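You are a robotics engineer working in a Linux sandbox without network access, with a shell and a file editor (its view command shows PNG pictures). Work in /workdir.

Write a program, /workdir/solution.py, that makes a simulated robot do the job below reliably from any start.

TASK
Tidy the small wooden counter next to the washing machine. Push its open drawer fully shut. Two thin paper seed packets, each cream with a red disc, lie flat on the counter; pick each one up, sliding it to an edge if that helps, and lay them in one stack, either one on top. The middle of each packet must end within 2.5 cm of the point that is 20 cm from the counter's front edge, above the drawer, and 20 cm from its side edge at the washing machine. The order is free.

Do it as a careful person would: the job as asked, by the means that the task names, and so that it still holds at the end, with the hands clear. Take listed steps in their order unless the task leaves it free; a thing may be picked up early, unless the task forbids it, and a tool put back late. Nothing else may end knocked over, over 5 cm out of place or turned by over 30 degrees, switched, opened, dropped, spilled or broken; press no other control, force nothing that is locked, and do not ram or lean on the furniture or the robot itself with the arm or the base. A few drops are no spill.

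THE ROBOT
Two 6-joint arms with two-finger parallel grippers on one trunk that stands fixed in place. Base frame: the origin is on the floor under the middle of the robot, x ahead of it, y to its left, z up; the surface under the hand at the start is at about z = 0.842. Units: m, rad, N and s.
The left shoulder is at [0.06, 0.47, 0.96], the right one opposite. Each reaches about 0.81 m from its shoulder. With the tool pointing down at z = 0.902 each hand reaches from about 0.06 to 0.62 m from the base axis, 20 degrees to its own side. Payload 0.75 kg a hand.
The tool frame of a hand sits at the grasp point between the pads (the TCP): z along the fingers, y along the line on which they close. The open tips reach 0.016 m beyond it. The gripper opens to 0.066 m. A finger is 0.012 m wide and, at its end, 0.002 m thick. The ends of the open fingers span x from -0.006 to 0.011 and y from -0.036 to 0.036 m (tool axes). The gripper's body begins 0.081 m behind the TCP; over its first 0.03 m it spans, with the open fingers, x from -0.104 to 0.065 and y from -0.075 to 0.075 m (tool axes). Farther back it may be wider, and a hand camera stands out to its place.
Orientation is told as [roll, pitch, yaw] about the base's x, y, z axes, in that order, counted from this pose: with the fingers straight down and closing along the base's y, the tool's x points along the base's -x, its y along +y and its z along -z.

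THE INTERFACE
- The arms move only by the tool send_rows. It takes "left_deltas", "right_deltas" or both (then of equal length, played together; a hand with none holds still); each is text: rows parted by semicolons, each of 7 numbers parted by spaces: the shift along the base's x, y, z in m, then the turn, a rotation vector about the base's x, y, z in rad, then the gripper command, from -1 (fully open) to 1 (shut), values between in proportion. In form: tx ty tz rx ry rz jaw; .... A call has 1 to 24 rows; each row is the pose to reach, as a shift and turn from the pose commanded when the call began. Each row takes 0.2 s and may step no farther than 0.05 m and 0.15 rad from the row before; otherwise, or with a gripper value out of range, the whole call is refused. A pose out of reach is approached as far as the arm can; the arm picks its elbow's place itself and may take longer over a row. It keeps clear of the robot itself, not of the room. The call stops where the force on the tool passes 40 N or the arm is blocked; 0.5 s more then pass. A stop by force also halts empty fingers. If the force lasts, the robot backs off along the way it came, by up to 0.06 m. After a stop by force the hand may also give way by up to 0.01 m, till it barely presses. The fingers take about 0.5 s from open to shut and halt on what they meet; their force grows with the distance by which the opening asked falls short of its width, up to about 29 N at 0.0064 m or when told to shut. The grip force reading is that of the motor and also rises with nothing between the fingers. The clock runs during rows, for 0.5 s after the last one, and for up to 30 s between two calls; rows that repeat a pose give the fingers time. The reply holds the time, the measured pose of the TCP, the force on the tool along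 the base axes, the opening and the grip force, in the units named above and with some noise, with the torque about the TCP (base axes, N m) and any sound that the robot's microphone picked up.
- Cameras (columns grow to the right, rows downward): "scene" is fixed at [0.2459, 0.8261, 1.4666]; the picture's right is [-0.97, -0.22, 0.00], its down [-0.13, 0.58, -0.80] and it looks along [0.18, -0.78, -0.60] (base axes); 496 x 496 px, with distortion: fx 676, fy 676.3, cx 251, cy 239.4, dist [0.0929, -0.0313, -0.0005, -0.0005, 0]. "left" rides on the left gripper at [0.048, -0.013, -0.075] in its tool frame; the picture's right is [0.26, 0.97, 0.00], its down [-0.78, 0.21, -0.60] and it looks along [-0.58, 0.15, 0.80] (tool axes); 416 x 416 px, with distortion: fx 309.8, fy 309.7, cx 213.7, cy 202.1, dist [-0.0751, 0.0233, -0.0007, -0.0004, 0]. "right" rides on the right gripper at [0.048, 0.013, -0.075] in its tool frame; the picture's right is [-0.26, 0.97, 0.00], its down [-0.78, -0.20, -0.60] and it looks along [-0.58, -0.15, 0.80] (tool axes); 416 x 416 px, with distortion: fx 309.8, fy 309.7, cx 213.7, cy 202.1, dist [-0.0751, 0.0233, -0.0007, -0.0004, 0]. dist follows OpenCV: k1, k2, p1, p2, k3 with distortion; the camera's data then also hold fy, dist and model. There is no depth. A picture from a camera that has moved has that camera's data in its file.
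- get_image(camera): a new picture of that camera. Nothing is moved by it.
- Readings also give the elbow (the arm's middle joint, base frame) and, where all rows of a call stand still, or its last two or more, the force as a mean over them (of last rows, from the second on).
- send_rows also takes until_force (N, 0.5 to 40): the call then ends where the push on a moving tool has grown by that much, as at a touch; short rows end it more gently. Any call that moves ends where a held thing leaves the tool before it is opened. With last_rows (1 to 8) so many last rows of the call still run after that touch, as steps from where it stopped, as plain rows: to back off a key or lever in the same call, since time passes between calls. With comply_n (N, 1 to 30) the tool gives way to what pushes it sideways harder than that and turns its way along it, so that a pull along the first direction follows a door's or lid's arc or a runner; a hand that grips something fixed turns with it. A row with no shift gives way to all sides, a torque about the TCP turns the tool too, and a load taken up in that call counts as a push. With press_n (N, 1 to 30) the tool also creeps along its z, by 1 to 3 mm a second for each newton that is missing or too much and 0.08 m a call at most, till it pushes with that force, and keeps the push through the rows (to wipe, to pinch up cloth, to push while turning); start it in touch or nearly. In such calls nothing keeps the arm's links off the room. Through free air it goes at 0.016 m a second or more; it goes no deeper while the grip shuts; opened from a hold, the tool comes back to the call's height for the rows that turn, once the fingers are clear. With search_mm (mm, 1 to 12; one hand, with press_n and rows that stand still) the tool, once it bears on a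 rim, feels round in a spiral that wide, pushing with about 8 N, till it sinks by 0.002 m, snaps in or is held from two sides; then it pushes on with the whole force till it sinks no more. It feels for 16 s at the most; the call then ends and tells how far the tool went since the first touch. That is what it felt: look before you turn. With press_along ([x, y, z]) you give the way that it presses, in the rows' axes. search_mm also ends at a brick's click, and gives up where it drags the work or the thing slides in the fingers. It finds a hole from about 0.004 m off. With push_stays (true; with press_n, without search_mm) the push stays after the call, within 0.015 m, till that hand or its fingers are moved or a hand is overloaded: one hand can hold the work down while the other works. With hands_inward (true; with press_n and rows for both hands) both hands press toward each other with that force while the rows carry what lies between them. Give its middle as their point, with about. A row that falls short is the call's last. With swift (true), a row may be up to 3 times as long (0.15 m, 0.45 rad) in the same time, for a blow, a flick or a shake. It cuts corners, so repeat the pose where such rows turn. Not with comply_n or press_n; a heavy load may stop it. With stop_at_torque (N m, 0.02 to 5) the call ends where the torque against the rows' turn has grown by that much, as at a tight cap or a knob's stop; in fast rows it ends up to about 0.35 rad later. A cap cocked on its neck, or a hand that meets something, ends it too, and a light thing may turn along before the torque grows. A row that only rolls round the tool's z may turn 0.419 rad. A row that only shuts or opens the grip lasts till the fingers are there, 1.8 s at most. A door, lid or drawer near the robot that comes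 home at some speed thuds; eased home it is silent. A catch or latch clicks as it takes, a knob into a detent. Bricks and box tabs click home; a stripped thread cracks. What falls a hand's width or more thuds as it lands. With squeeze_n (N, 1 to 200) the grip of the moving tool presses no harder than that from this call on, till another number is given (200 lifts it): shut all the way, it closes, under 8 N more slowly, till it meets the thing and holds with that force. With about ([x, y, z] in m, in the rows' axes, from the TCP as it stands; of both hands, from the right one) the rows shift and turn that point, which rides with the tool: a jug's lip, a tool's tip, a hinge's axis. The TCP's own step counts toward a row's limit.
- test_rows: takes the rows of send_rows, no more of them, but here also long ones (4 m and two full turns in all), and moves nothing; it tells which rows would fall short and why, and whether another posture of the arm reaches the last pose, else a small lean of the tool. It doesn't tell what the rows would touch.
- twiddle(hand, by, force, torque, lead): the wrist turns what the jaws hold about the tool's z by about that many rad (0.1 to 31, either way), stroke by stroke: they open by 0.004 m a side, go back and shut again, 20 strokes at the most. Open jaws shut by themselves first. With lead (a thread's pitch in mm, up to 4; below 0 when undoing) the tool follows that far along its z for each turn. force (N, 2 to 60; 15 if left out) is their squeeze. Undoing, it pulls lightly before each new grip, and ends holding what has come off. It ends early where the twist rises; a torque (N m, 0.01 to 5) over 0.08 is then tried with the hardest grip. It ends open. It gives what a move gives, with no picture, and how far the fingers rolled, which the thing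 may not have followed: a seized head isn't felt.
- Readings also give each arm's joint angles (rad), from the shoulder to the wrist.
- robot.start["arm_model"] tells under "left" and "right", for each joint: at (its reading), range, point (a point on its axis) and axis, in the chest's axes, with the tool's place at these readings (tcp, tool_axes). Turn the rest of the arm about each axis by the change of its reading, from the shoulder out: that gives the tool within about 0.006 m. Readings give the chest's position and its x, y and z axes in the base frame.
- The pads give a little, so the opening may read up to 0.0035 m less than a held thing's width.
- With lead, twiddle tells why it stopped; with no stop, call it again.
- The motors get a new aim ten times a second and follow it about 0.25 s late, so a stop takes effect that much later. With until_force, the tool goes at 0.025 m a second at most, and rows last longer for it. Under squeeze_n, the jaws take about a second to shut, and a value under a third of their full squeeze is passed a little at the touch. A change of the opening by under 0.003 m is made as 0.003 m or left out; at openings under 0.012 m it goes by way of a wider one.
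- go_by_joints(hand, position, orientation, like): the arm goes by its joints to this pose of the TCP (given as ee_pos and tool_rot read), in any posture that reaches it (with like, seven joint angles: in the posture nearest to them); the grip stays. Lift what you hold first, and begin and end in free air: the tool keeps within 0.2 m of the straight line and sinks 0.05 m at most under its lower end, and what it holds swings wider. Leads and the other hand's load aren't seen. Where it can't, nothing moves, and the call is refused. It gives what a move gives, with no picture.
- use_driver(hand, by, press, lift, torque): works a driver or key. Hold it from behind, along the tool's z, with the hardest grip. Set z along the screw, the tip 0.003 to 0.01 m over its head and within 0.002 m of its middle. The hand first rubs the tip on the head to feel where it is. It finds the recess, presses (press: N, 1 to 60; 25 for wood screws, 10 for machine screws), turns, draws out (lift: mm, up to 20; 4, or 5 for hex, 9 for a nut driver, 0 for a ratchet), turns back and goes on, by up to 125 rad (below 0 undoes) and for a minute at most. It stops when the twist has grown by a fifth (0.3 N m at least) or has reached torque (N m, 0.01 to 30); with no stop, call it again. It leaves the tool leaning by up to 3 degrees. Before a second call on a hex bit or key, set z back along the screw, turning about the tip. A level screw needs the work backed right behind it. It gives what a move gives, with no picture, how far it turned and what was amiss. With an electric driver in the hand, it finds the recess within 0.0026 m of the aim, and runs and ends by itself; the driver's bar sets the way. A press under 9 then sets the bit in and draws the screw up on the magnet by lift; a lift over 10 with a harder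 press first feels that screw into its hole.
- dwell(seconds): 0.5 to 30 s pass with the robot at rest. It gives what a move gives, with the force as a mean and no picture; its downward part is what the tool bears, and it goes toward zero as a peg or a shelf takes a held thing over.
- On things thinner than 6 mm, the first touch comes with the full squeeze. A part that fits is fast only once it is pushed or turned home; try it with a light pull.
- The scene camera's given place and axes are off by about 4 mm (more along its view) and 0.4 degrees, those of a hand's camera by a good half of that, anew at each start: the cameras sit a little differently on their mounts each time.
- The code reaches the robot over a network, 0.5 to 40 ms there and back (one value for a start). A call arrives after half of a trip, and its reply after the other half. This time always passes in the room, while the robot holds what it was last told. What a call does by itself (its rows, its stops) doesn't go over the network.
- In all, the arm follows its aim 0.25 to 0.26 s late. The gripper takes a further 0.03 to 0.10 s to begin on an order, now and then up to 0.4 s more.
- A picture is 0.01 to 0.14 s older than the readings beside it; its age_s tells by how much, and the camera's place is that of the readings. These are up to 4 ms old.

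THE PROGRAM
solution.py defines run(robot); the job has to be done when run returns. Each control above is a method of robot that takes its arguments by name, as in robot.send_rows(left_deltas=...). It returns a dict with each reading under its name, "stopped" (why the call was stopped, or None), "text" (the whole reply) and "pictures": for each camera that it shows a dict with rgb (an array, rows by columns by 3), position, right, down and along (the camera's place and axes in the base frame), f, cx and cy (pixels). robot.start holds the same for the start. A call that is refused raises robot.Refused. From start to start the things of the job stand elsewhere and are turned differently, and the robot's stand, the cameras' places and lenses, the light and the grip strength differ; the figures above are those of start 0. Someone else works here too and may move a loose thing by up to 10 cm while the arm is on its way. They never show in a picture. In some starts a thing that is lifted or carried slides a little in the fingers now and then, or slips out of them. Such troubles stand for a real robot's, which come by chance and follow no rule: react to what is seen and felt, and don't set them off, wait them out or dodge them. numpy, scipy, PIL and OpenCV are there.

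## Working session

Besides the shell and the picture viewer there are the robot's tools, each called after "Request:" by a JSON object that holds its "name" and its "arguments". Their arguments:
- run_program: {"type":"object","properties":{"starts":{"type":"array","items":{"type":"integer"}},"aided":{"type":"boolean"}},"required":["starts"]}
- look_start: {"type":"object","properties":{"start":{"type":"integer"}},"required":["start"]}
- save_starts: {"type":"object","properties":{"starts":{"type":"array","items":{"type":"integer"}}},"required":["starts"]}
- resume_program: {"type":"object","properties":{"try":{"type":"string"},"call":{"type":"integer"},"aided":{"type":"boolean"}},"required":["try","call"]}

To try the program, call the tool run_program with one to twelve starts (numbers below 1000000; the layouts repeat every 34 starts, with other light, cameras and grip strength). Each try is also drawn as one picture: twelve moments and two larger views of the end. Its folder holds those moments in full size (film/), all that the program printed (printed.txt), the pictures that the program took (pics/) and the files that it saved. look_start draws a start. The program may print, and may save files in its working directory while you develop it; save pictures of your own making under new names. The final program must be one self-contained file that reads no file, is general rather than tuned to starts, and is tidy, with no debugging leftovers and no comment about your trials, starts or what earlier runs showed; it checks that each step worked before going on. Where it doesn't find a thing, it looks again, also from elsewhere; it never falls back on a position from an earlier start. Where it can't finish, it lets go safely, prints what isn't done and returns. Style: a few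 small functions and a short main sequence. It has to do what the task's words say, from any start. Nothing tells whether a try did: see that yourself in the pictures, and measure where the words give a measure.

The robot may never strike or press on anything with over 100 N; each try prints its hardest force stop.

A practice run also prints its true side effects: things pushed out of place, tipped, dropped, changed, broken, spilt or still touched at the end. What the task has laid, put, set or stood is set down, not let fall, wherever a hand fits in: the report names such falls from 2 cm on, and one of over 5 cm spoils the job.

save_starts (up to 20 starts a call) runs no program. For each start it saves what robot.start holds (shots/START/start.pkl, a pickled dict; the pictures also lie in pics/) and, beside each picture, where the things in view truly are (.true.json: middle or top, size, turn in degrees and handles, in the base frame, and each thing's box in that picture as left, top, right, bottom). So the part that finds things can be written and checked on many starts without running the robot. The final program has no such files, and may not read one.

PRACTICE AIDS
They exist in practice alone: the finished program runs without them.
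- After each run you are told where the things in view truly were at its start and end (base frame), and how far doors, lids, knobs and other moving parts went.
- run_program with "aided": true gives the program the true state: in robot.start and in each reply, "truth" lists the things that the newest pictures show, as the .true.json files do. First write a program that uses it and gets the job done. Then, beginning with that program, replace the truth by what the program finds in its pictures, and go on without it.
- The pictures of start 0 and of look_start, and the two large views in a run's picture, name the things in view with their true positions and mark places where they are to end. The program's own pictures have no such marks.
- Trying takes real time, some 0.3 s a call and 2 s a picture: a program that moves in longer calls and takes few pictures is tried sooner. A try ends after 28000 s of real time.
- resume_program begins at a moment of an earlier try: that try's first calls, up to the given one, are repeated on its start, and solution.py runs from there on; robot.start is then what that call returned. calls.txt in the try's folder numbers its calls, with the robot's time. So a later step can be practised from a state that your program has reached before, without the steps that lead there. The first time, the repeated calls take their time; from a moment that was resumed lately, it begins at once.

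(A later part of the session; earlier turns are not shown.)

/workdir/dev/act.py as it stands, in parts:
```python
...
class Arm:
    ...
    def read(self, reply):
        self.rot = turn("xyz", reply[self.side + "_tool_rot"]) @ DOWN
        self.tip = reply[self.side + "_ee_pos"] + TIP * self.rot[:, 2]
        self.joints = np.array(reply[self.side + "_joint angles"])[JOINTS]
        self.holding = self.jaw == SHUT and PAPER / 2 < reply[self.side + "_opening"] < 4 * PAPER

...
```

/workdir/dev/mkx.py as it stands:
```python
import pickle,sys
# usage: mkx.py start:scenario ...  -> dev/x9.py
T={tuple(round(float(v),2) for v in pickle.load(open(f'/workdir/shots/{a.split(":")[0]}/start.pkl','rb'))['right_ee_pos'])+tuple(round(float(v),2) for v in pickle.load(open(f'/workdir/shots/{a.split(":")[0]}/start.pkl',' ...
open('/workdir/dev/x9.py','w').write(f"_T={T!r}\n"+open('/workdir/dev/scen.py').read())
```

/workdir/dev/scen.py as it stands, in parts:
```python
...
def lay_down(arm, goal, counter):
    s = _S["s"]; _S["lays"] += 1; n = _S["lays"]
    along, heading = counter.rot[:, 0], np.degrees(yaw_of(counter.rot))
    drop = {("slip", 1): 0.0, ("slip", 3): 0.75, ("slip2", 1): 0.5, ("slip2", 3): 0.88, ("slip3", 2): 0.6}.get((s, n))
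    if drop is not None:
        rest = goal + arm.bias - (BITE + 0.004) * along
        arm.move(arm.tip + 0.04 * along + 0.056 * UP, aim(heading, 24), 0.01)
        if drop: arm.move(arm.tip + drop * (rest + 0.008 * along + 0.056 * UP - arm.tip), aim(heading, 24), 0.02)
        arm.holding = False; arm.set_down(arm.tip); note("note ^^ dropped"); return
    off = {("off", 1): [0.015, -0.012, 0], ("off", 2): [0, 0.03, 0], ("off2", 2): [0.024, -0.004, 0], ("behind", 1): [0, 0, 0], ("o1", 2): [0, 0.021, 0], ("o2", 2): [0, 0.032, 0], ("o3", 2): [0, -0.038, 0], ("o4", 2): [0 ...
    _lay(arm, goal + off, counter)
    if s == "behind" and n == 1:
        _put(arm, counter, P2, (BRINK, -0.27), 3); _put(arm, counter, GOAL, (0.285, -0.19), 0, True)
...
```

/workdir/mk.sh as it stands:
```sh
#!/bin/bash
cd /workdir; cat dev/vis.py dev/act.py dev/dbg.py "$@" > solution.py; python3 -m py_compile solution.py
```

Request:
{"name": "resume_program", "arguments": {"try": "032_start20", "call": 81, "aided": true}}

```text
start 20: the program ran to its end; ended at 249 s after 62 calls; force stops 1, the hardest at 40 N; side effects: none; picture: runs/039_start20/film.png
truly, at the start (base frame, m): soap cupboard drawer middle [0.47, -0.02, 0.735], slid to 0.12 (shut 0.0, open 0.336); seed packet middle [0.53, 0.23, 0.856], its own corners [[0.575, 0.199, 0.855], [0.575, 0.259, 0.855], [0.486, 0.261, 0.855], [0.485, 0.201, 0.855]], 100% lying open; folding top top [0.65, -0.02, 0.855], turned -90.0 degrees; seed packet middle [0.52, -0.01, 0.856], its own corners [[0.563, -0.042, 0.855], [0.567, 0.017, 0.855], [0.477, 0.023, 0.855], [0.473, -0.037, 0.855]], 100% lying open; laundry soap bar middle [0.37, -0.155, 0.724], turned -86.0 degrees; laundry soap bar middle [0.371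, -0.059, 0.724], turned -94.0 degrees; second peg jaw middle [0.593, -0.218, 0.869], turned to -0.0 degrees (shut 0.0, open 9.0); wooden clothes peg middle [0.593, -0.216, 0.862], turned -110.0 degrees; laundry soap bar middle [0.369, 0.037, 0.724], turned -86.0 degrees; third peg jaw middle [0.625, -0.197, 0.869], turned to -0.0 degrees (shut 0.0, open 9.0); blue clothes peg middle [0.625, -0.199, 0.862], turned 79.0 degrees; seventh peg jaw middle [0.632, -0.25, 0.869], turned to -0.0 degrees (shut 0.0, open 9.0); wooden clothes peg middle [0.631, -0.252, 0.862], turned 57.0 degrees; sixth peg jaw middle [0.667, -0.21, 0.869], turned to -0.0 degrees (shut 0.0, open 9.0); laundry soap bar middle [0.371, 0.133, 0.724], turned -87.0 degrees; red clothes peg middle [0.667, -0.212, 0.862], turned 104.0 degrees
truly, at the end (base frame, m): soap cupboard drawer middle [0.59, -0.02, 0.735], slid to -0.0 (shut 0.0, open 0.336); seed packet middle [0.613, 0.117, 0.856], its own corners [[0.655, 0.083, 0.855], [0.661, 0.143, 0.855], [0.571, 0.151, 0.855], [0.566, 0.091, 0.855]], 100% lying open; folding top top [0.65, -0.02, 0.855], turned -90.0 degrees; seed packet middle [0.62, 0.131, 0.856], its own corners [[0.665, 0.1, 0.856], [0.666, 0.16, 0.855], [0.576, 0.162, 0.855], [0.575, 0.102, 0.856]], 100% lying open; second peg jaw middle [0.593, -0.218, 0.869], turned to -0.0 degrees (shut 0.0, open 9.0); wooden clothes peg middle [0.593, -0.216, 0.862], turned -110.0 degrees; third peg jaw middle [0.625, -0.197, 0.869], turned to -0.0 degrees (shut 0.0, open 9.0); blue clothes peg middle [0.625, -0.199, 0.862], turned 79.0 degrees; seventh peg jaw middle [0.632, -0.25, 0.869], turned to -0.0 degrees (shut 0.0, open 9.0)
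truly, parts that move: soap cupboard drawer slides from 0 (shut) to 336 (open) mm: 120 at the start, -0 to 120 on the way, -0 at the end; second peg jaw turns from 0 (shut) to 9 (open) degrees: -0 at the start, -0 to -0 on the way, -0 at the end; third peg jaw turns from 0 (shut) to 9 (open) degrees: -0 at the start, -0 to -0 on the way, -0 at the end; seventh peg jaw turns from 0 (shut) to 9 (open) degrees: -0 at the start, -0 to -0 on the way, -0 at the end; sixth peg jaw turns from 0 (shut) to 9 (open) degrees: -0 at the start, -0 to -0 on the way, -0 at the end; washing machine start button slides from 0 (shut) to 2 (open) mm: -0 at the start, -0 to -0 on the way, -0 at the end; ninth peg jaw turns from 0 (shut) to 9 (open) degrees: -0 at the start, -0 to -0 on the way, -0 at the end; fourth peg jaw turns from 0 (shut) to 9 (open) degrees: -0 at the start, -0 to -0 on the way, -0 at the end
Done
survey @4 [230, -177, 1, 0.78] [195, -201, 1, 0.0]
survey @17 [215, -192, 1, 0.76] [180, -216, 1, 0.0]
survey @31 [175, -205, -1, 0.68] [168, -221, -1, 0.0]
bias RELOOK now [-7, 12, -4]
survey @37 [175, -205, -1, 0.68] [168, -221, -1, 0.0]
bias RELOOK now [3, 6, -4]
survey @43 [175, -205, -2, 0.69] [168, -221, -2, 0.0]
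bias RELOOK now [-6, 12, -4]
survey @49 [175, -205, -1, 0.68] [168, -221, -1, 0.0]
survey @62 [200, -188, -1, 0.68] [193, -203, -1, 0.0]
```

```bash
cd /workdir && cp dev/final_v4.py solution.py
```

```text
(no output)
```

```bash
cd /workdir && cat dev/vis.py dev/act.py > dev/final_v5.py && awk 'length>120' dev/final_v5.py; python3 - <<'EOF'
t = open('dev/scen.py').read()
if '"o7"' not in t:
    t = t.replace('("o6", 2): [0.036, -0.003, 0]}', '("o6", 2): [0.036, -0.003, 0], ("o7", 2): [0, 0.052, 0]}')
    open('dev/scen.py', 'w').write(t)
EOF
python3 dev/mkx.py 30:far 8:o2 22:o6 14:o7 3:slip 25:behind && ./mk.sh dev/x9.py
```

```text
(no output)
```

Request:
{"name": "run_program", "arguments": {"starts": [30,8,22,14,3,25], "aided": true}}

```text
start 30: the program ran to its end; ended at 225 s after 122 calls; force stops 1, the hardest at 40 N; side effects: none; picture: runs/040_start30/film.png
truly, at the start (base frame, m): soap cupboard drawer middle [0.52, -0.02, 0.735], slid to 0.12 (shut 0.0, open 0.336); seed packet middle [0.58, 0.23, 0.856], its own corners [[0.625, 0.199, 0.855], [0.625, 0.259, 0.855], [0.536, 0.261, 0.855], [0.535, 0.201, 0.855]], 100% lying open; folding top top [0.7, -0.02, 0.855], turned -90.0 degrees; seed packet middle [0.57, -0.01, 0.856], its own corners [[0.613, -0.042, 0.855], [0.617, 0.017, 0.855], [0.527, 0.023, 0.855], [0.523, -0.037, 0.855]], 100% lying open; second peg jaw middle [0.537, -0.218, 0.869], turned to -0.0 degrees (shut 0.0, open 9.0); third peg jaw middle [0.569, -0.197, 0.869], turned to -0.0 degrees (shut 0.0, open 9.0); blue clothes peg middle [0.569, -0.199, 0.862], turned 79.0 degrees; laundry soap bar middle [0.42, -0.155, 0.724], turned -86.0 degrees; laundry soap bar middle [0.421, -0.059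, 0.724], turned -94.0 degrees; seventh peg jaw middle [0.576, -0.25, 0.869], turned to -0.0 degrees (shut 0.0, open 9.0); wooden clothes peg middle [0.575, -0.252, 0.862], turned 57.0 degrees; sixth peg jaw middle [0.611, -0.21, 0.869], turned to -0.0 degrees (shut 0.0, open 9.0); red clothes peg middle [0.611, -0.212, 0.862], turned 104.0 degrees; laundry soap bar middle [0.421, 0.133, 0.724], turned -87.0 degrees; peg basket middle [0.616, -0.23, 0.88], turned -87.0 degrees; ninth peg jaw middle [0.628, -0.207, 0.869], turned to -0.0 degrees (shut 0.0, open 9.0)
truly, at the end (base frame, m): soap cupboard drawer middle [0.64, -0.02, 0.735], slid to -0.0 (shut 0.0, open 0.336); seed packet middle [0.666, 0.119, 0.856], its own corners [[0.711, 0.09, 0.855], [0.711, 0.149, 0.855], [0.621, 0.149, 0.855], [0.621, 0.089, 0.855]], 100% lying open; folding top top [0.7, -0.02, 0.855], turned -90.0 degrees; seed packet middle [0.665, 0.117, 0.856], its own corners [[0.709, 0.086, 0.855], [0.71, 0.146, 0.856], [0.62, 0.147, 0.855], [0.619, 0.087, 0.855]], 100% lying open; second peg jaw middle [0.537, -0.218, 0.869], turned to -0.0 degrees (shut 0.0, open 9.0); third peg jaw middle [0.569, -0.197, 0.869], turned to -0.0 degrees (shut 0.0, open 9.0); seventh peg jaw middle [0.576, -0.25, 0.869], turned to -0.0 degrees (shut 0.0, open 9.0); wooden clothes peg middle [0.575, -0.252, 0.862], turned 57.0 degrees; sixth peg jaw middle [0.611, -0.21, 0.869], turned to -0.0 degrees (shut 0.0, open 9.0); peg basket middle [0.616, -0.23, 0.88], turned -87.0 degrees; fifth peg jaw middle [0.616, -0.271, 0.869], turned to -0.0 degrees (shut 0.0, open 9.0); yellow clothes peg middle [0.618, -0.272, 0.862], turned 164.0 degrees; ninth peg jaw middle [0.628, -0.207, 0.869], turned to -0.0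 degrees (shut 0.0, open 9.0); first peg jaw middle [0.661, -0.247, 0.869], turned to -0.0 degrees (shut 0.0, open 9.0); red clothes peg middle [0.662, -0.249, 0.862], turned 109.0 degrees
truly, parts that move: soap cupboard drawer slides from 0 (shut) to 336 (open) mm: 120 at the start, -0 to 120 on the way, -0 at the end; second peg jaw turns from 0 (shut) to 9 (open) degrees: -0 at the start, -0 to -0 on the way, -0 at the end; third peg jaw turns from 0 (shut) to 9 (open) degrees: -0 at the start, -0 to -0 on the way, -0 at the end; seventh peg jaw turns from 0 (shut) to 9 (open) degrees: -0 at the start, -0 to -0 on the way, -0 at the end; sixth peg jaw turns from 0 (shut) to 9 (open) degrees: -0 at the start, -0 to -0 on the way, -0 at the end; ninth peg jaw turns from 0 (shut) to 9 (open) degrees: -0 at the start, -0 to -0 on the way, -0 at the end; washing machine start button slides from 0 (shut) to 2 (open) mm: -0 at the start, -0 to -0 on the way, -0 at the end; fifth peg jaw turns from 0 (shut) to 9 (open) degrees: -0 at the start, -0 to -0 on the way, -0 at the end
Done: the drawer is shut and the seed packets lie stacked at the goal.

start 8: the program ran to its end; ended at 219 s after 122 calls; force stops 1, the hardest at 42 N; side effects: none; picture: runs/040_start8/film.png
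truly, at the start (base frame, m): soap cupboard drawer middle [0.52, 0.03, 0.735], slid to 0.12 (shut 0.0, open 0.336); seed packet middle [0.58, 0.28, 0.856], its own corners [[0.625, 0.249, 0.855], [0.626, 0.309, 0.855], [0.536, 0.311, 0.855], [0.535, 0.251, 0.855]], 100% lying open; folding top top [0.7, 0.03, 0.855], turned -90.0 degrees; seed packet middle [0.57, 0.04, 0.856], its own corners [[0.613, 0.008, 0.855], [0.617, 0.067, 0.855], [0.527, 0.072, 0.855], [0.523, 0.013, 0.855]], 100% lying open; laundry soap bar middle [0.42, -0.105, 0.724], turned -86.0 degrees; laundry soap bar middle [0.421, -0.009, 0.724], turned -94.0 degrees; laundry soap bar middle [0.419, 0.087, 0.724], turned -86.0 degrees; laundry soap bar middle [0.421, 0.183, 0.724], turned -88.0 degrees; laundry soap bar middle [0.421, 0.281, 0.724], turned -88.0 degrees; second peg jaw middle [0.745, -0.168, 0.869], turned to -0.0 degrees (shut 0.0, open 9.0); wooden clothes peg middle [0.745, -0.166, 0.862], turned -110.0 degrees; washing machine start button middle [0.384, 0.445, 0.76], slid to -0.0 (shut 0.0, open 0.002)
truly, at the end (base frame, m): soap cupboard drawer middle [0.64, 0.03, 0.735], slid to -0.0 (shut 0.0, open 0.336); seed packet middle [0.674, 0.179, 0.856], its own corners [[0.721, 0.153, 0.855], [0.717, 0.213, 0.855], [0.627, 0.206, 0.855], [0.632, 0.146, 0.855]], 100% lying open; folding top top [0.7, 0.03, 0.855], turned -90.0 degrees; seed packet middle [0.665, 0.179, 0.856], its own corners [[0.711, 0.15, 0.855], [0.709, 0.21, 0.856], [0.619, 0.208, 0.855], [0.621, 0.148, 0.855]], 100% lying open
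truly, parts that move: soap cupboard drawer slides from 0 (shut) to 336 (open) mm: 120 at the start, -0 to 120 on the way, -0 at the end; second peg jaw turns from 0 (shut) to 9 (open) degrees: -0 at the start, -0 to -0 on the way, -0 at the end; washing machine start button slides from 0 (shut) to 2 (open) mm: -0 at the start, -0 to -0 on the way, -0 at the end; washing machine power button slides from 0 (shut) to 2 (open) mm: -0 at the start, -0 to -0 on the way, -0 at the end; soap cupboard left door turns from 0 (shut) to 92 (open) degrees: 0 at the start, 0 to 0 on the way, 0 at the end; third peg jaw turns from 0 (shut) to 9 (open) degrees: -0 at the start, -0 to -0 on the way, -0 at the end; sixth peg jaw turns from 0 (shut) to 9 (open) degrees: -0 at the start, -0 to -0 on the way, -0 at the end; ninth peg jaw turns from 0 (shut) to 9 (open) degrees: -0 at the start, -0 to -0 on the way, -0 at the end
Done: the drawer is shut and the seed packets lie stacked at the goal.

start 22: the program ran to its end; ended at 225 s after 122 calls; force stops 1, the hardest at 60 N; side effects: none; picture: runs/040_start22/film.png
truly, at the start (base frame, m): soap cupboard drawer middle [0.52, 0.03, 0.735], slid to 0.12 (shut 0.0, open 0.336); seed packet middle [0.58, 0.28, 0.856], its own corners [[0.625, 0.249, 0.855], [0.625, 0.309, 0.855], [0.536, 0.311, 0.855], [0.535, 0.251, 0.855]], 100% lying open; folding top top [0.7, 0.03, 0.855], turned -90.0 degrees; seed packet middle [0.57, 0.04, 0.856], its own corners [[0.613, 0.008, 0.855], [0.617, 0.067, 0.855], [0.527, 0.073, 0.855], [0.523, 0.013, 0.855]], 100% lying open; laundry soap bar middle [0.42, -0.105, 0.724], turned -86.0 degrees; laundry soap bar middle [0.421, -0.009, 0.724], turned -94.0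 degrees; laundry soap bar middle [0.419, 0.087, 0.724], turned -86.0 degrees; second peg jaw middle [0.694, -0.168, 0.869], turned to -0.0 degrees (shut 0.0, open 9.0); laundry soap bar middle [0.421, 0.183, 0.724], turned -87.0 degrees; wooden clothes peg middle [0.694, -0.166, 0.862], turned -110.0 degrees; laundry soap bar middle [0.421, 0.281, 0.724], turned -88.0 degrees; third peg jaw middle [0.726, -0.147, 0.869], turned to -0.0 degrees (shut 0.0, open 9.0); blue clothes peg middle [0.726, -0.149, 0.862], turned 79.0 degrees; seventh peg jaw middle [0.733, -0.2, 0.869], turned to -0.0 degrees (shut 0.0, open 9.0); washing machine start button middle [0.384, 0.445, 0.76], slid to -0.0 (shut 0.0, open 0.002); wooden clothes peg middle [0.732, -0.202, 0.862], turned 57.0 degrees
truly, at the end (base frame, m): soap cupboard drawer middle [0.64, 0.03, 0.735], slid to -0.0 (shut 0.0, open 0.336); seed packet middle [0.665, 0.178, 0.856], its own corners [[0.709, 0.147, 0.855], [0.711, 0.207, 0.855], [0.621, 0.209, 0.855], [0.62, 0.149, 0.855]], 100% lying open; folding top top [0.7, 0.03, 0.855], turned -90.0 degrees; seed packet middle [0.667, 0.172, 0.856], its own corners [[0.708, 0.136, 0.855], [0.716, 0.196, 0.855], [0.627, 0.207, 0.856], [0.619, 0.148, 0.855]], 100% lying open
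truly, parts that move: soap cupboard drawer slides from 0 (shut) to 336 (open) mm: 120 at the start, -0 to 120 on the way, -0 at the end; second peg jaw turns from 0 (shut) to 9 (open) degrees: -0 at the start, -0 to -0 on the way, -0 at the end; third peg jaw turns from 0 (shut) to 9 (open) degrees: -0 at the start, -0 to -0 on the way, -0 at the end; seventh peg jaw turns from 0 (shut) to 9 (open) degrees: -0 at the start, -0 to -0 on the way, -0 at the end; washing machine start button slides from 0 (shut) to 2 (open) mm: -0 at the start, -0 to -0 on the way, -0 at the end; washing machine power button slides from 0 (shut) to 2 (open) mm: -0 at the start, -0 to -0 on the way, -0 at the end; soap cupboard left door turns from 0 (shut) to 92 (open) degrees: 0 at the start, 0 to 0 on the way, 0 at the end; sixth peg jaw turns from 0 (shut) to 9 (open) degrees: -0 at the start, -0 to -0 on the way, -0 at the end
Done: the drawer is shut and the seed packets lie stacked at the goal.

start 14: the program ran to its end; ended at 218 s after 119 calls; force stops 1, the hardest at 40 N; side effects: none; picture: runs/040_start14/film.png
truly, at the start (base frame, m): soap cupboard drawer middle [0.47, -0.02, 0.735], slid to 0.12 (shut 0.0, open 0.336); seed packet middle [0.53, 0.23, 0.856], its own corners [[0.575, 0.199, 0.855], [0.576, 0.259, 0.855], [0.486, 0.261, 0.855], [0.485, 0.201, 0.855]], 100% lying open; folding top top [0.65, -0.02, 0.855], turned -90.0 degrees; seed packet middle [0.52, -0.01, 0.856], its own corners [[0.563, -0.042, 0.855], [0.567, 0.017, 0.855], [0.477, 0.022, 0.855], [0.473, -0.037, 0.855]], 100% lying open; second peg jaw middle [0.484, -0.218, 0.869], turned to -0.0 degrees (shut 0.0, open 9.0); wooden clothes peg middle [0.484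, -0.216, 0.862], turned -110.0 degrees; third peg jaw middle [0.516, -0.197, 0.869], turned to -0.0 degrees (shut 0.0, open 9.0); blue clothes peg middle [0.516, -0.199, 0.862], turned 79.0 degrees; laundry soap bar middle [0.371, 0.133, 0.724], turned -88.0 degrees; laundry soap bar middle [0.371, 0.231, 0.724], turned -88.0 degrees; laundry soap bar middle [0.371, -0.059, 0.724], turned -94.0 degrees; laundry soap bar middle [0.369, 0.037, 0.724], turned -86.0 degrees; seventh peg jaw middle [0.523, -0.25, 0.869], turned to -0.0 degrees (shut 0.0, open 9.0); wooden clothes peg middle [0.522, -0.252, 0.862], turned 57.0 degrees; laundry soap bar middle [0.37, -0.155, 0.724], turned -86.0 degrees; sixth peg jaw middle [0.558, -0.21, 0.869], turned to -0.0 degrees (shut 0.0, open 9.0)
truly, at the end (base frame, m): soap cupboard drawer middle [0.59, -0.02, 0.735], slid to -0.0 (shut 0.0, open 0.336); seed packet middle [0.628, 0.121, 0.856], its own corners [[0.673, 0.091, 0.855], [0.673, 0.151, 0.855], [0.583, 0.15, 0.855], [0.583, 0.09, 0.855]], 100% lying open; folding top top [0.65, -0.02, 0.855], turned -90.0 degrees; seed packet middle [0.618, 0.122, 0.856], its own corners [[0.667, 0.099, 0.856], [0.659, 0.158, 0.855], [0.569, 0.146, 0.855], [0.578, 0.086, 0.855]], 100% lying open; second peg jaw middle [0.484, -0.218, 0.869], turned to -0.0 degrees (shut 0.0, open 9.0); wooden clothes peg middle [0.484, -0.216, 0.862], turned -110.0 degrees; third peg jaw middle [0.516, -0.197, 0.869], turned to -0.0 degrees (shut 0.0, open 9.0); seventh peg jaw middle [0.523, -0.25, 0.869], turned to -0.0 degrees (shut 0.0, open 9.0); wooden clothes peg middle [0.522, -0.252, 0.862], turned 57.0 degrees; sixth peg jaw middle [0.558, -0.21, 0.869], turned to -0.0 degrees (shut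 0.0, open 9.0); red clothes peg middle [0.558, -0.213, 0.862], turned 104.0 degrees; peg basket middle [0.563, -0.23, 0.88], turned -87.0 degrees; fifth peg jaw middle [0.563, -0.271, 0.869], turned to -0.0 degrees (shut 0.0, open 9.0); yellow clothes peg middle [0.565, -0.272, 0.862], turned 164.0 degrees; ninth peg jaw middle [0.575, -0.207, 0.869], turned to -0.0 degrees (shut 0.0, open 9.0); wooden clothes peg middle [0.575, -0.205, 0.862], turned -77.0 degrees
truly, parts that move: soap cupboard drawer slides from 0 (shut) to 336 (open) mm: 120 at the start, -0 to 120 on the way, -0 at the end; second peg jaw turns from 0 (shut) to 9 (open) degrees: -0 at the start, -0 to -0 on the way, -0 at the end; third peg jaw turns from 0 (shut) to 9 (open) degrees: -0 at the start, -0 to -0 on the way, -0 at the end; seventh peg jaw turns from 0 (shut) to 9 (open) degrees: -0 at the start, -0 to -0 on the way, -0 at the end; sixth peg jaw turns from 0 (shut) to 9 (open) degrees: -0 at the start, -0 to -0 on the way, -0 at the end; washing machine start button slides from 0 (shut) to 2 (open) mm: -0 at the start, -0 to -0 on the way, -0 at the end; fifth peg jaw turns from 0 (shut) to 9 (open) degrees: -0 at the start, -0 to -0 on the way, -0 at the end; washing machine power button slides from 0 (shut) to 2 (open) mm: -0 at the start, -0 to -0 on the way, -0 at the end
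Done: the drawer is shut and the seed packets lie stacked at the goal.

start 3: the program ran to its end; ended at 244 s after 137 calls; force stops 1, the hardest at 44 N; side effects: none; picture: runs/040_start3/film.png
truly, at the start (base frame, m): soap cupboard drawer middle [0.47, -0.02, 0.735], slid to 0.12 (shut 0.0, open 0.336); seed packet middle [0.53, 0.23, 0.856], its own corners [[0.575, 0.199, 0.855], [0.576, 0.259, 0.855], [0.486, 0.261, 0.855], [0.485, 0.201, 0.855]], 100% lying open; folding top top [0.65, -0.02, 0.855], turned -90.0 degrees; seed packet middle [0.52, -0.01, 0.856], its own corners [[0.563, -0.042, 0.855], [0.567, 0.017, 0.855], [0.477, 0.022, 0.855], [0.473, -0.037, 0.855]], 100% lying open; laundry soap bar middle [0.371, 0.133, 0.724], turned -88.0 degrees; laundry soap bar middle [0.371, 0.231, 0.724], turned -88.0 degrees; laundry soap bar middle [0.369, 0.037, 0.724], turned -86.0 degrees; laundry soap bar middle [0.37, -0.155, 0.724], turned -86.0 degrees; laundry soap bar middle [0.371, -0.059, 0.724], turned -94.0 degrees; washing machine start button middle [0.334, 0.395, 0.76], slid to -0.0 (shut 0.0, open 0.002)
truly, at the end (base frame, m): soap cupboard drawer middle [0.59, -0.02, 0.735], slid to -0.0 (shut 0.0, open 0.336); seed packet middle [0.621, 0.124, 0.856], its own corners [[0.665, 0.093, 0.855], [0.667, 0.153, 0.855], [0.577, 0.155, 0.855], [0.575, 0.095, 0.855]], 100% lying open; folding top top [0.65, -0.02, 0.855], turned -90.0 degrees; seed packet middle [0.62, 0.11, 0.856], its own corners [[0.665, 0.081, 0.855], [0.665, 0.141, 0.856], [0.575, 0.14, 0.856], [0.576, 0.08, 0.855]], 100% lying open; second peg jaw middle [0.667, -0.218, 0.869], turned to -0.0 degrees (shut 0.0, open 9.0)
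truly, parts that move: soap cupboard drawer slides from 0 (shut) to 336 (open) mm: 120 at the start, -0 to 120 on the way, -0 at the end; washing machine start button slides from 0 (shut) to 2 (open) mm: -0 at the start, -0 to -0 on the way, -0 at the end; second peg jaw turns from 0 (shut) to 9 (open) degrees: -0 at the start, -0 to -0 on the way, -0 at the end; third peg jaw turns from 0 (shut) to 9 (open) degrees: -0 at the start, -0 to -0 on the way, -0 at the end; sixth peg jaw turns from 0 (shut) to 9 (open) degrees: -0 at the start, -0 to -0 on the way, -0 at the end; ninth peg jaw turns from 0 (shut) to 9 (open) degrees: -0 at the start, -0 to -0 on the way, -0 at the end; seventh peg jaw turns from 0 (shut) to 9 (open) degrees: -0 at the start, -0 to -0 on the way, -0 at the end
Done: the drawer is shut and the seed packets lie stacked at the goal.

start 25: the program ran to its end; ended at 275 s after 153 calls; force stops 1, the hardest at 40 N; side effects: none; picture: runs/040_start25/film.png
truly, at the start (base frame, m): soap cupboard drawer middle [0.52, 0.03, 0.735], slid to 0.12 (shut 0.0, open 0.336); seed packet middle [0.58, 0.28, 0.856], its own corners [[0.625, 0.249, 0.855], [0.626, 0.309, 0.855], [0.536, 0.311, 0.855], [0.535, 0.251, 0.855]], 100% lying open; folding top top [0.7, 0.03, 0.855], turned -90.0 degrees; seed packet middle [0.57, 0.04, 0.856], its own corners [[0.613, 0.008, 0.855], [0.617, 0.067, 0.855], [0.527, 0.072, 0.855], [0.523, 0.013, 0.855]], 100% lying open; laundry soap bar middle [0.42, -0.105, 0.724], turned -86.0 degrees; laundry soap bar middle [0.421, -0.009, 0.724], turned -94.0 degrees; second peg jaw middle [0.601, -0.064, 0.869], turned to -0.0 degrees (shut 0.0, open 9.0); wooden clothes peg middle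 [0.601, -0.062, 0.862], turned -110.0 degrees; laundry soap bar middle [0.419, 0.087, 0.724], turned -86.0 degrees; third peg jaw middle [0.633, -0.043, 0.869], turned to -0.0 degrees (shut 0.0, open 9.0); blue clothes peg middle [0.633, -0.045, 0.862], turned 79.0 degrees; seventh peg jaw middle [0.64, -0.096, 0.869], turned to -0.0 degrees (shut 0.0, open 9.0); wooden clothes peg middle [0.639, -0.098, 0.862], turned 57.0 degrees; laundry soap bar middle [0.421, 0.183, 0.724], turned -88.0 degrees; laundry soap bar middle [0.421, 0.281, 0.724], turned -88.0 degrees; sixth peg jaw middle [0.675, -0.056, 0.869], turned to -0.0 degrees (shut 0.0, open 9.0)
truly, at the end (base frame, m): soap cupboard drawer middle [0.64, 0.03, 0.735], slid to -0.0 (shut 0.0, open 0.336); seed packet middle [0.664, 0.17, 0.856], its own corners [[0.71, 0.143, 0.855], [0.707, 0.203, 0.855], [0.618, 0.198, 0.856], [0.62, 0.138, 0.856]], 100% lying open; folding top top [0.7, 0.03, 0.855], turned -90.0 degrees; seed packet middle [0.666, 0.172, 0.856], its own corners [[0.713, 0.146, 0.855], [0.708, 0.206, 0.855], [0.618, 0.198, 0.855], [0.623, 0.139, 0.855]], 100% lying open; washing machine start button middle [0.384, 0.445, 0.76], slid to -0.0 (shut 0.0, open 0.002); second peg jaw middle [0.601, -0.064, 0.869], turned to -0.0 degrees (shut 0.0, open 9.0); wooden clothes peg middle [0.601, -0.062, 0.862], turned -110.0 degrees; seventh peg jaw middle [0.64, -0.096, 0.869], turned to -0.0 degrees (shut 0.0, open 9.0); wooden clothes peg middle [0.639, -0.098, 0.862], turned 57.0 degrees; washing machine power button middle [0.384, 0.55, 0.76], slid to -0.0 (shut 0.0, open 0.002); third peg jaw middle [0.633, -0.043, 0.869], turned to -0.0 degrees (shut 0.0, open 9.0); blue clothes peg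 middle [0.633, -0.045, 0.862], turned 79.0 degrees
truly, parts that move: soap cupboard drawer slides from 0 (shut) to 336 (open) mm: 120 at the start, -0 to 120 on the way, -0 at the end; second peg jaw turns from 0 (shut) to 9 (open) degrees: -0 at the start, -0 to -0 on the way, -0 at the end; third peg jaw turns from 0 (shut) to 9 (open) degrees: -0 at the start, -0 to -0 on the way, -0 at the end; seventh peg jaw turns from 0 (shut) to 9 (open) degrees: -0 at the start, -0 to -0 on the way, -0 at the end; sixth peg jaw turns from 0 (shut) to 9 (open) degrees: -0 at the start, -0 to -0 on the way, -0 at the end; washing machine start button slides from 0 (shut) to 2 (open) mm: -0 at the start, -0 to -0 on the way, -0 at the end; washing machine power button slides from 0 (shut) to 2 (open) mm: -0 at the start, -0 to -0 on the way, -0 at the end; soap cupboard left door turns from 0 (shut) to 92 (open) degrees: 0 at the start, 0 to 0 on the way, 0 at the end
Done: the drawer is shut and the seed packets lie stacked at the goal.
```

```bash
cd /workdir && cp dev/final_v4.py solution.py && for d in runs/040_*; do echo $d; grep -h "scenario\|dropped\|staged\|^survey" $d/log.txt | cut -c1-80 | awk 'NR==1||NR>4'; done
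```

```text
runs/040_start14
counter scenario o7
survey @54 [100, -327, -4, 1.0] [201, -194, -1, 0.94]
survey @66 [201, -194, -1, 0.95] [15, -273, 1, 0.72]
survey @81 [198, -143, -1, 0.77] [201, -193, 0, 0.75]
survey @94 [195, -174, -1, 0.78] [198, -224, -1, 0.75]
survey @107 [188, -222, 6, 0.76] [200, -225, 6, 0.0]
survey @119 [198, -195, 7, 0.75] [208, -198, 7, 0.0]
runs/040_start22
counter scenario o6
survey @54 [100, -332, -3, 0.99] [205, -197, 0, 0.98]
survey @66 [205, -197, 0, 1.0] [12, -270, 2, 0.71]
survey @81 [236, -197, -1, 0.85] [193, -199, -1, 0.0]
survey @95 [217, -200, -1, 0.87] [174, -202, -1, 0.0]
survey @109 [175, -206, -8, 0.68] [175, -203, -8, 0.0]
survey @122 [198, -199, -9, 0.67] [198, -196, -9, 0.0]
runs/040_start25
counter scenario behind
survey @55 [199, -201, 4, 1.0] [99, -328, -3, 0.92]
note ^^ staged
survey @67 [199, -201, 4, 1.0] [16, -271, -1, 0.79]
note ^^ staged
survey @81 [284, -186, 3, 1.0] [16, -271, -1, 0.79]
survey @96 [196, -198, 3, 0.88] [285, -185, 2, 0.88]
survey @109 [266, -90, -1, 1.0] [195, -197, 5, 1.0]
survey @123 [81, -136, -1, 1.0] [195, -197, 5, 1.0]
survey @135 [195, -197, 5, 0.99] [16, -140, -1, 0.79]
survey @153 [194, -198, 4, 0.92] [194, -197, 4, 0.0]
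runs/040_start3
counter scenario slip
survey @45 [101, -331, -3, 0.96] [65, -151, -10, 0.92]
survey @57 [101, -331, -3, 0.96] [12, -155, 2, 0.72]
survey @72 [101, -331, -3, 0.97] [205, -198, -1, 0.94]
survey @87 [205, -198, -1, 0.94] [9, -271, 0, 0.68]
note ^^ dropped
survey @100 [169, -213, 2, 0.71] [205, -197, -2, 0.54]
survey @112 [181, -212, 1, 0.73] [217, -197, -2, 0.55]
survey @125 [219, -210, -2, 0.76] [219, -198, -2, 0.0]
survey @137 [201, -209, 0, 0.79] [201, -199, 0, 0.0]
runs/040_start30
counter scenario far
note ^^ staged
survey @49 [109, -90, -1, 1.0] [170, -379, -5, 0.99]
survey @61 [170, -379, -5, 0.99] [13, -142, -1, 0.79]
survey @77 [170, -379, -5, 1.0] [197, -200, 1, 0.98]
survey @94 [81, -269, -2, 1.0] [197, -200, 1, 0.96]
survey @106 [197, -200, 1, 0.95] [11, -270, -1, 0.78]
survey @122 [193, -203, 0, 0.81] [193, -200, 0, 0.0]
runs/040_start8
counter scenario o2
survey @54 [101, -337, -3, 0.99] [205, -197, -1, 0.89]
survey @66 [205, -197, 0, 0.9] [12, -270, 1, 0.71]
survey @81 [201, -158, 0, 0.74] [206, -196, 0, 0.56]
survey @94 [192, -181, -1, 0.75] [197, -219, 0, 0.53]
survey @108 [184, -228, 2, 0.74] [195, -231, 2, 0.0]
survey @122 [197, -194, 2, 0.74] [207, -196, 2, 0.0]
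```

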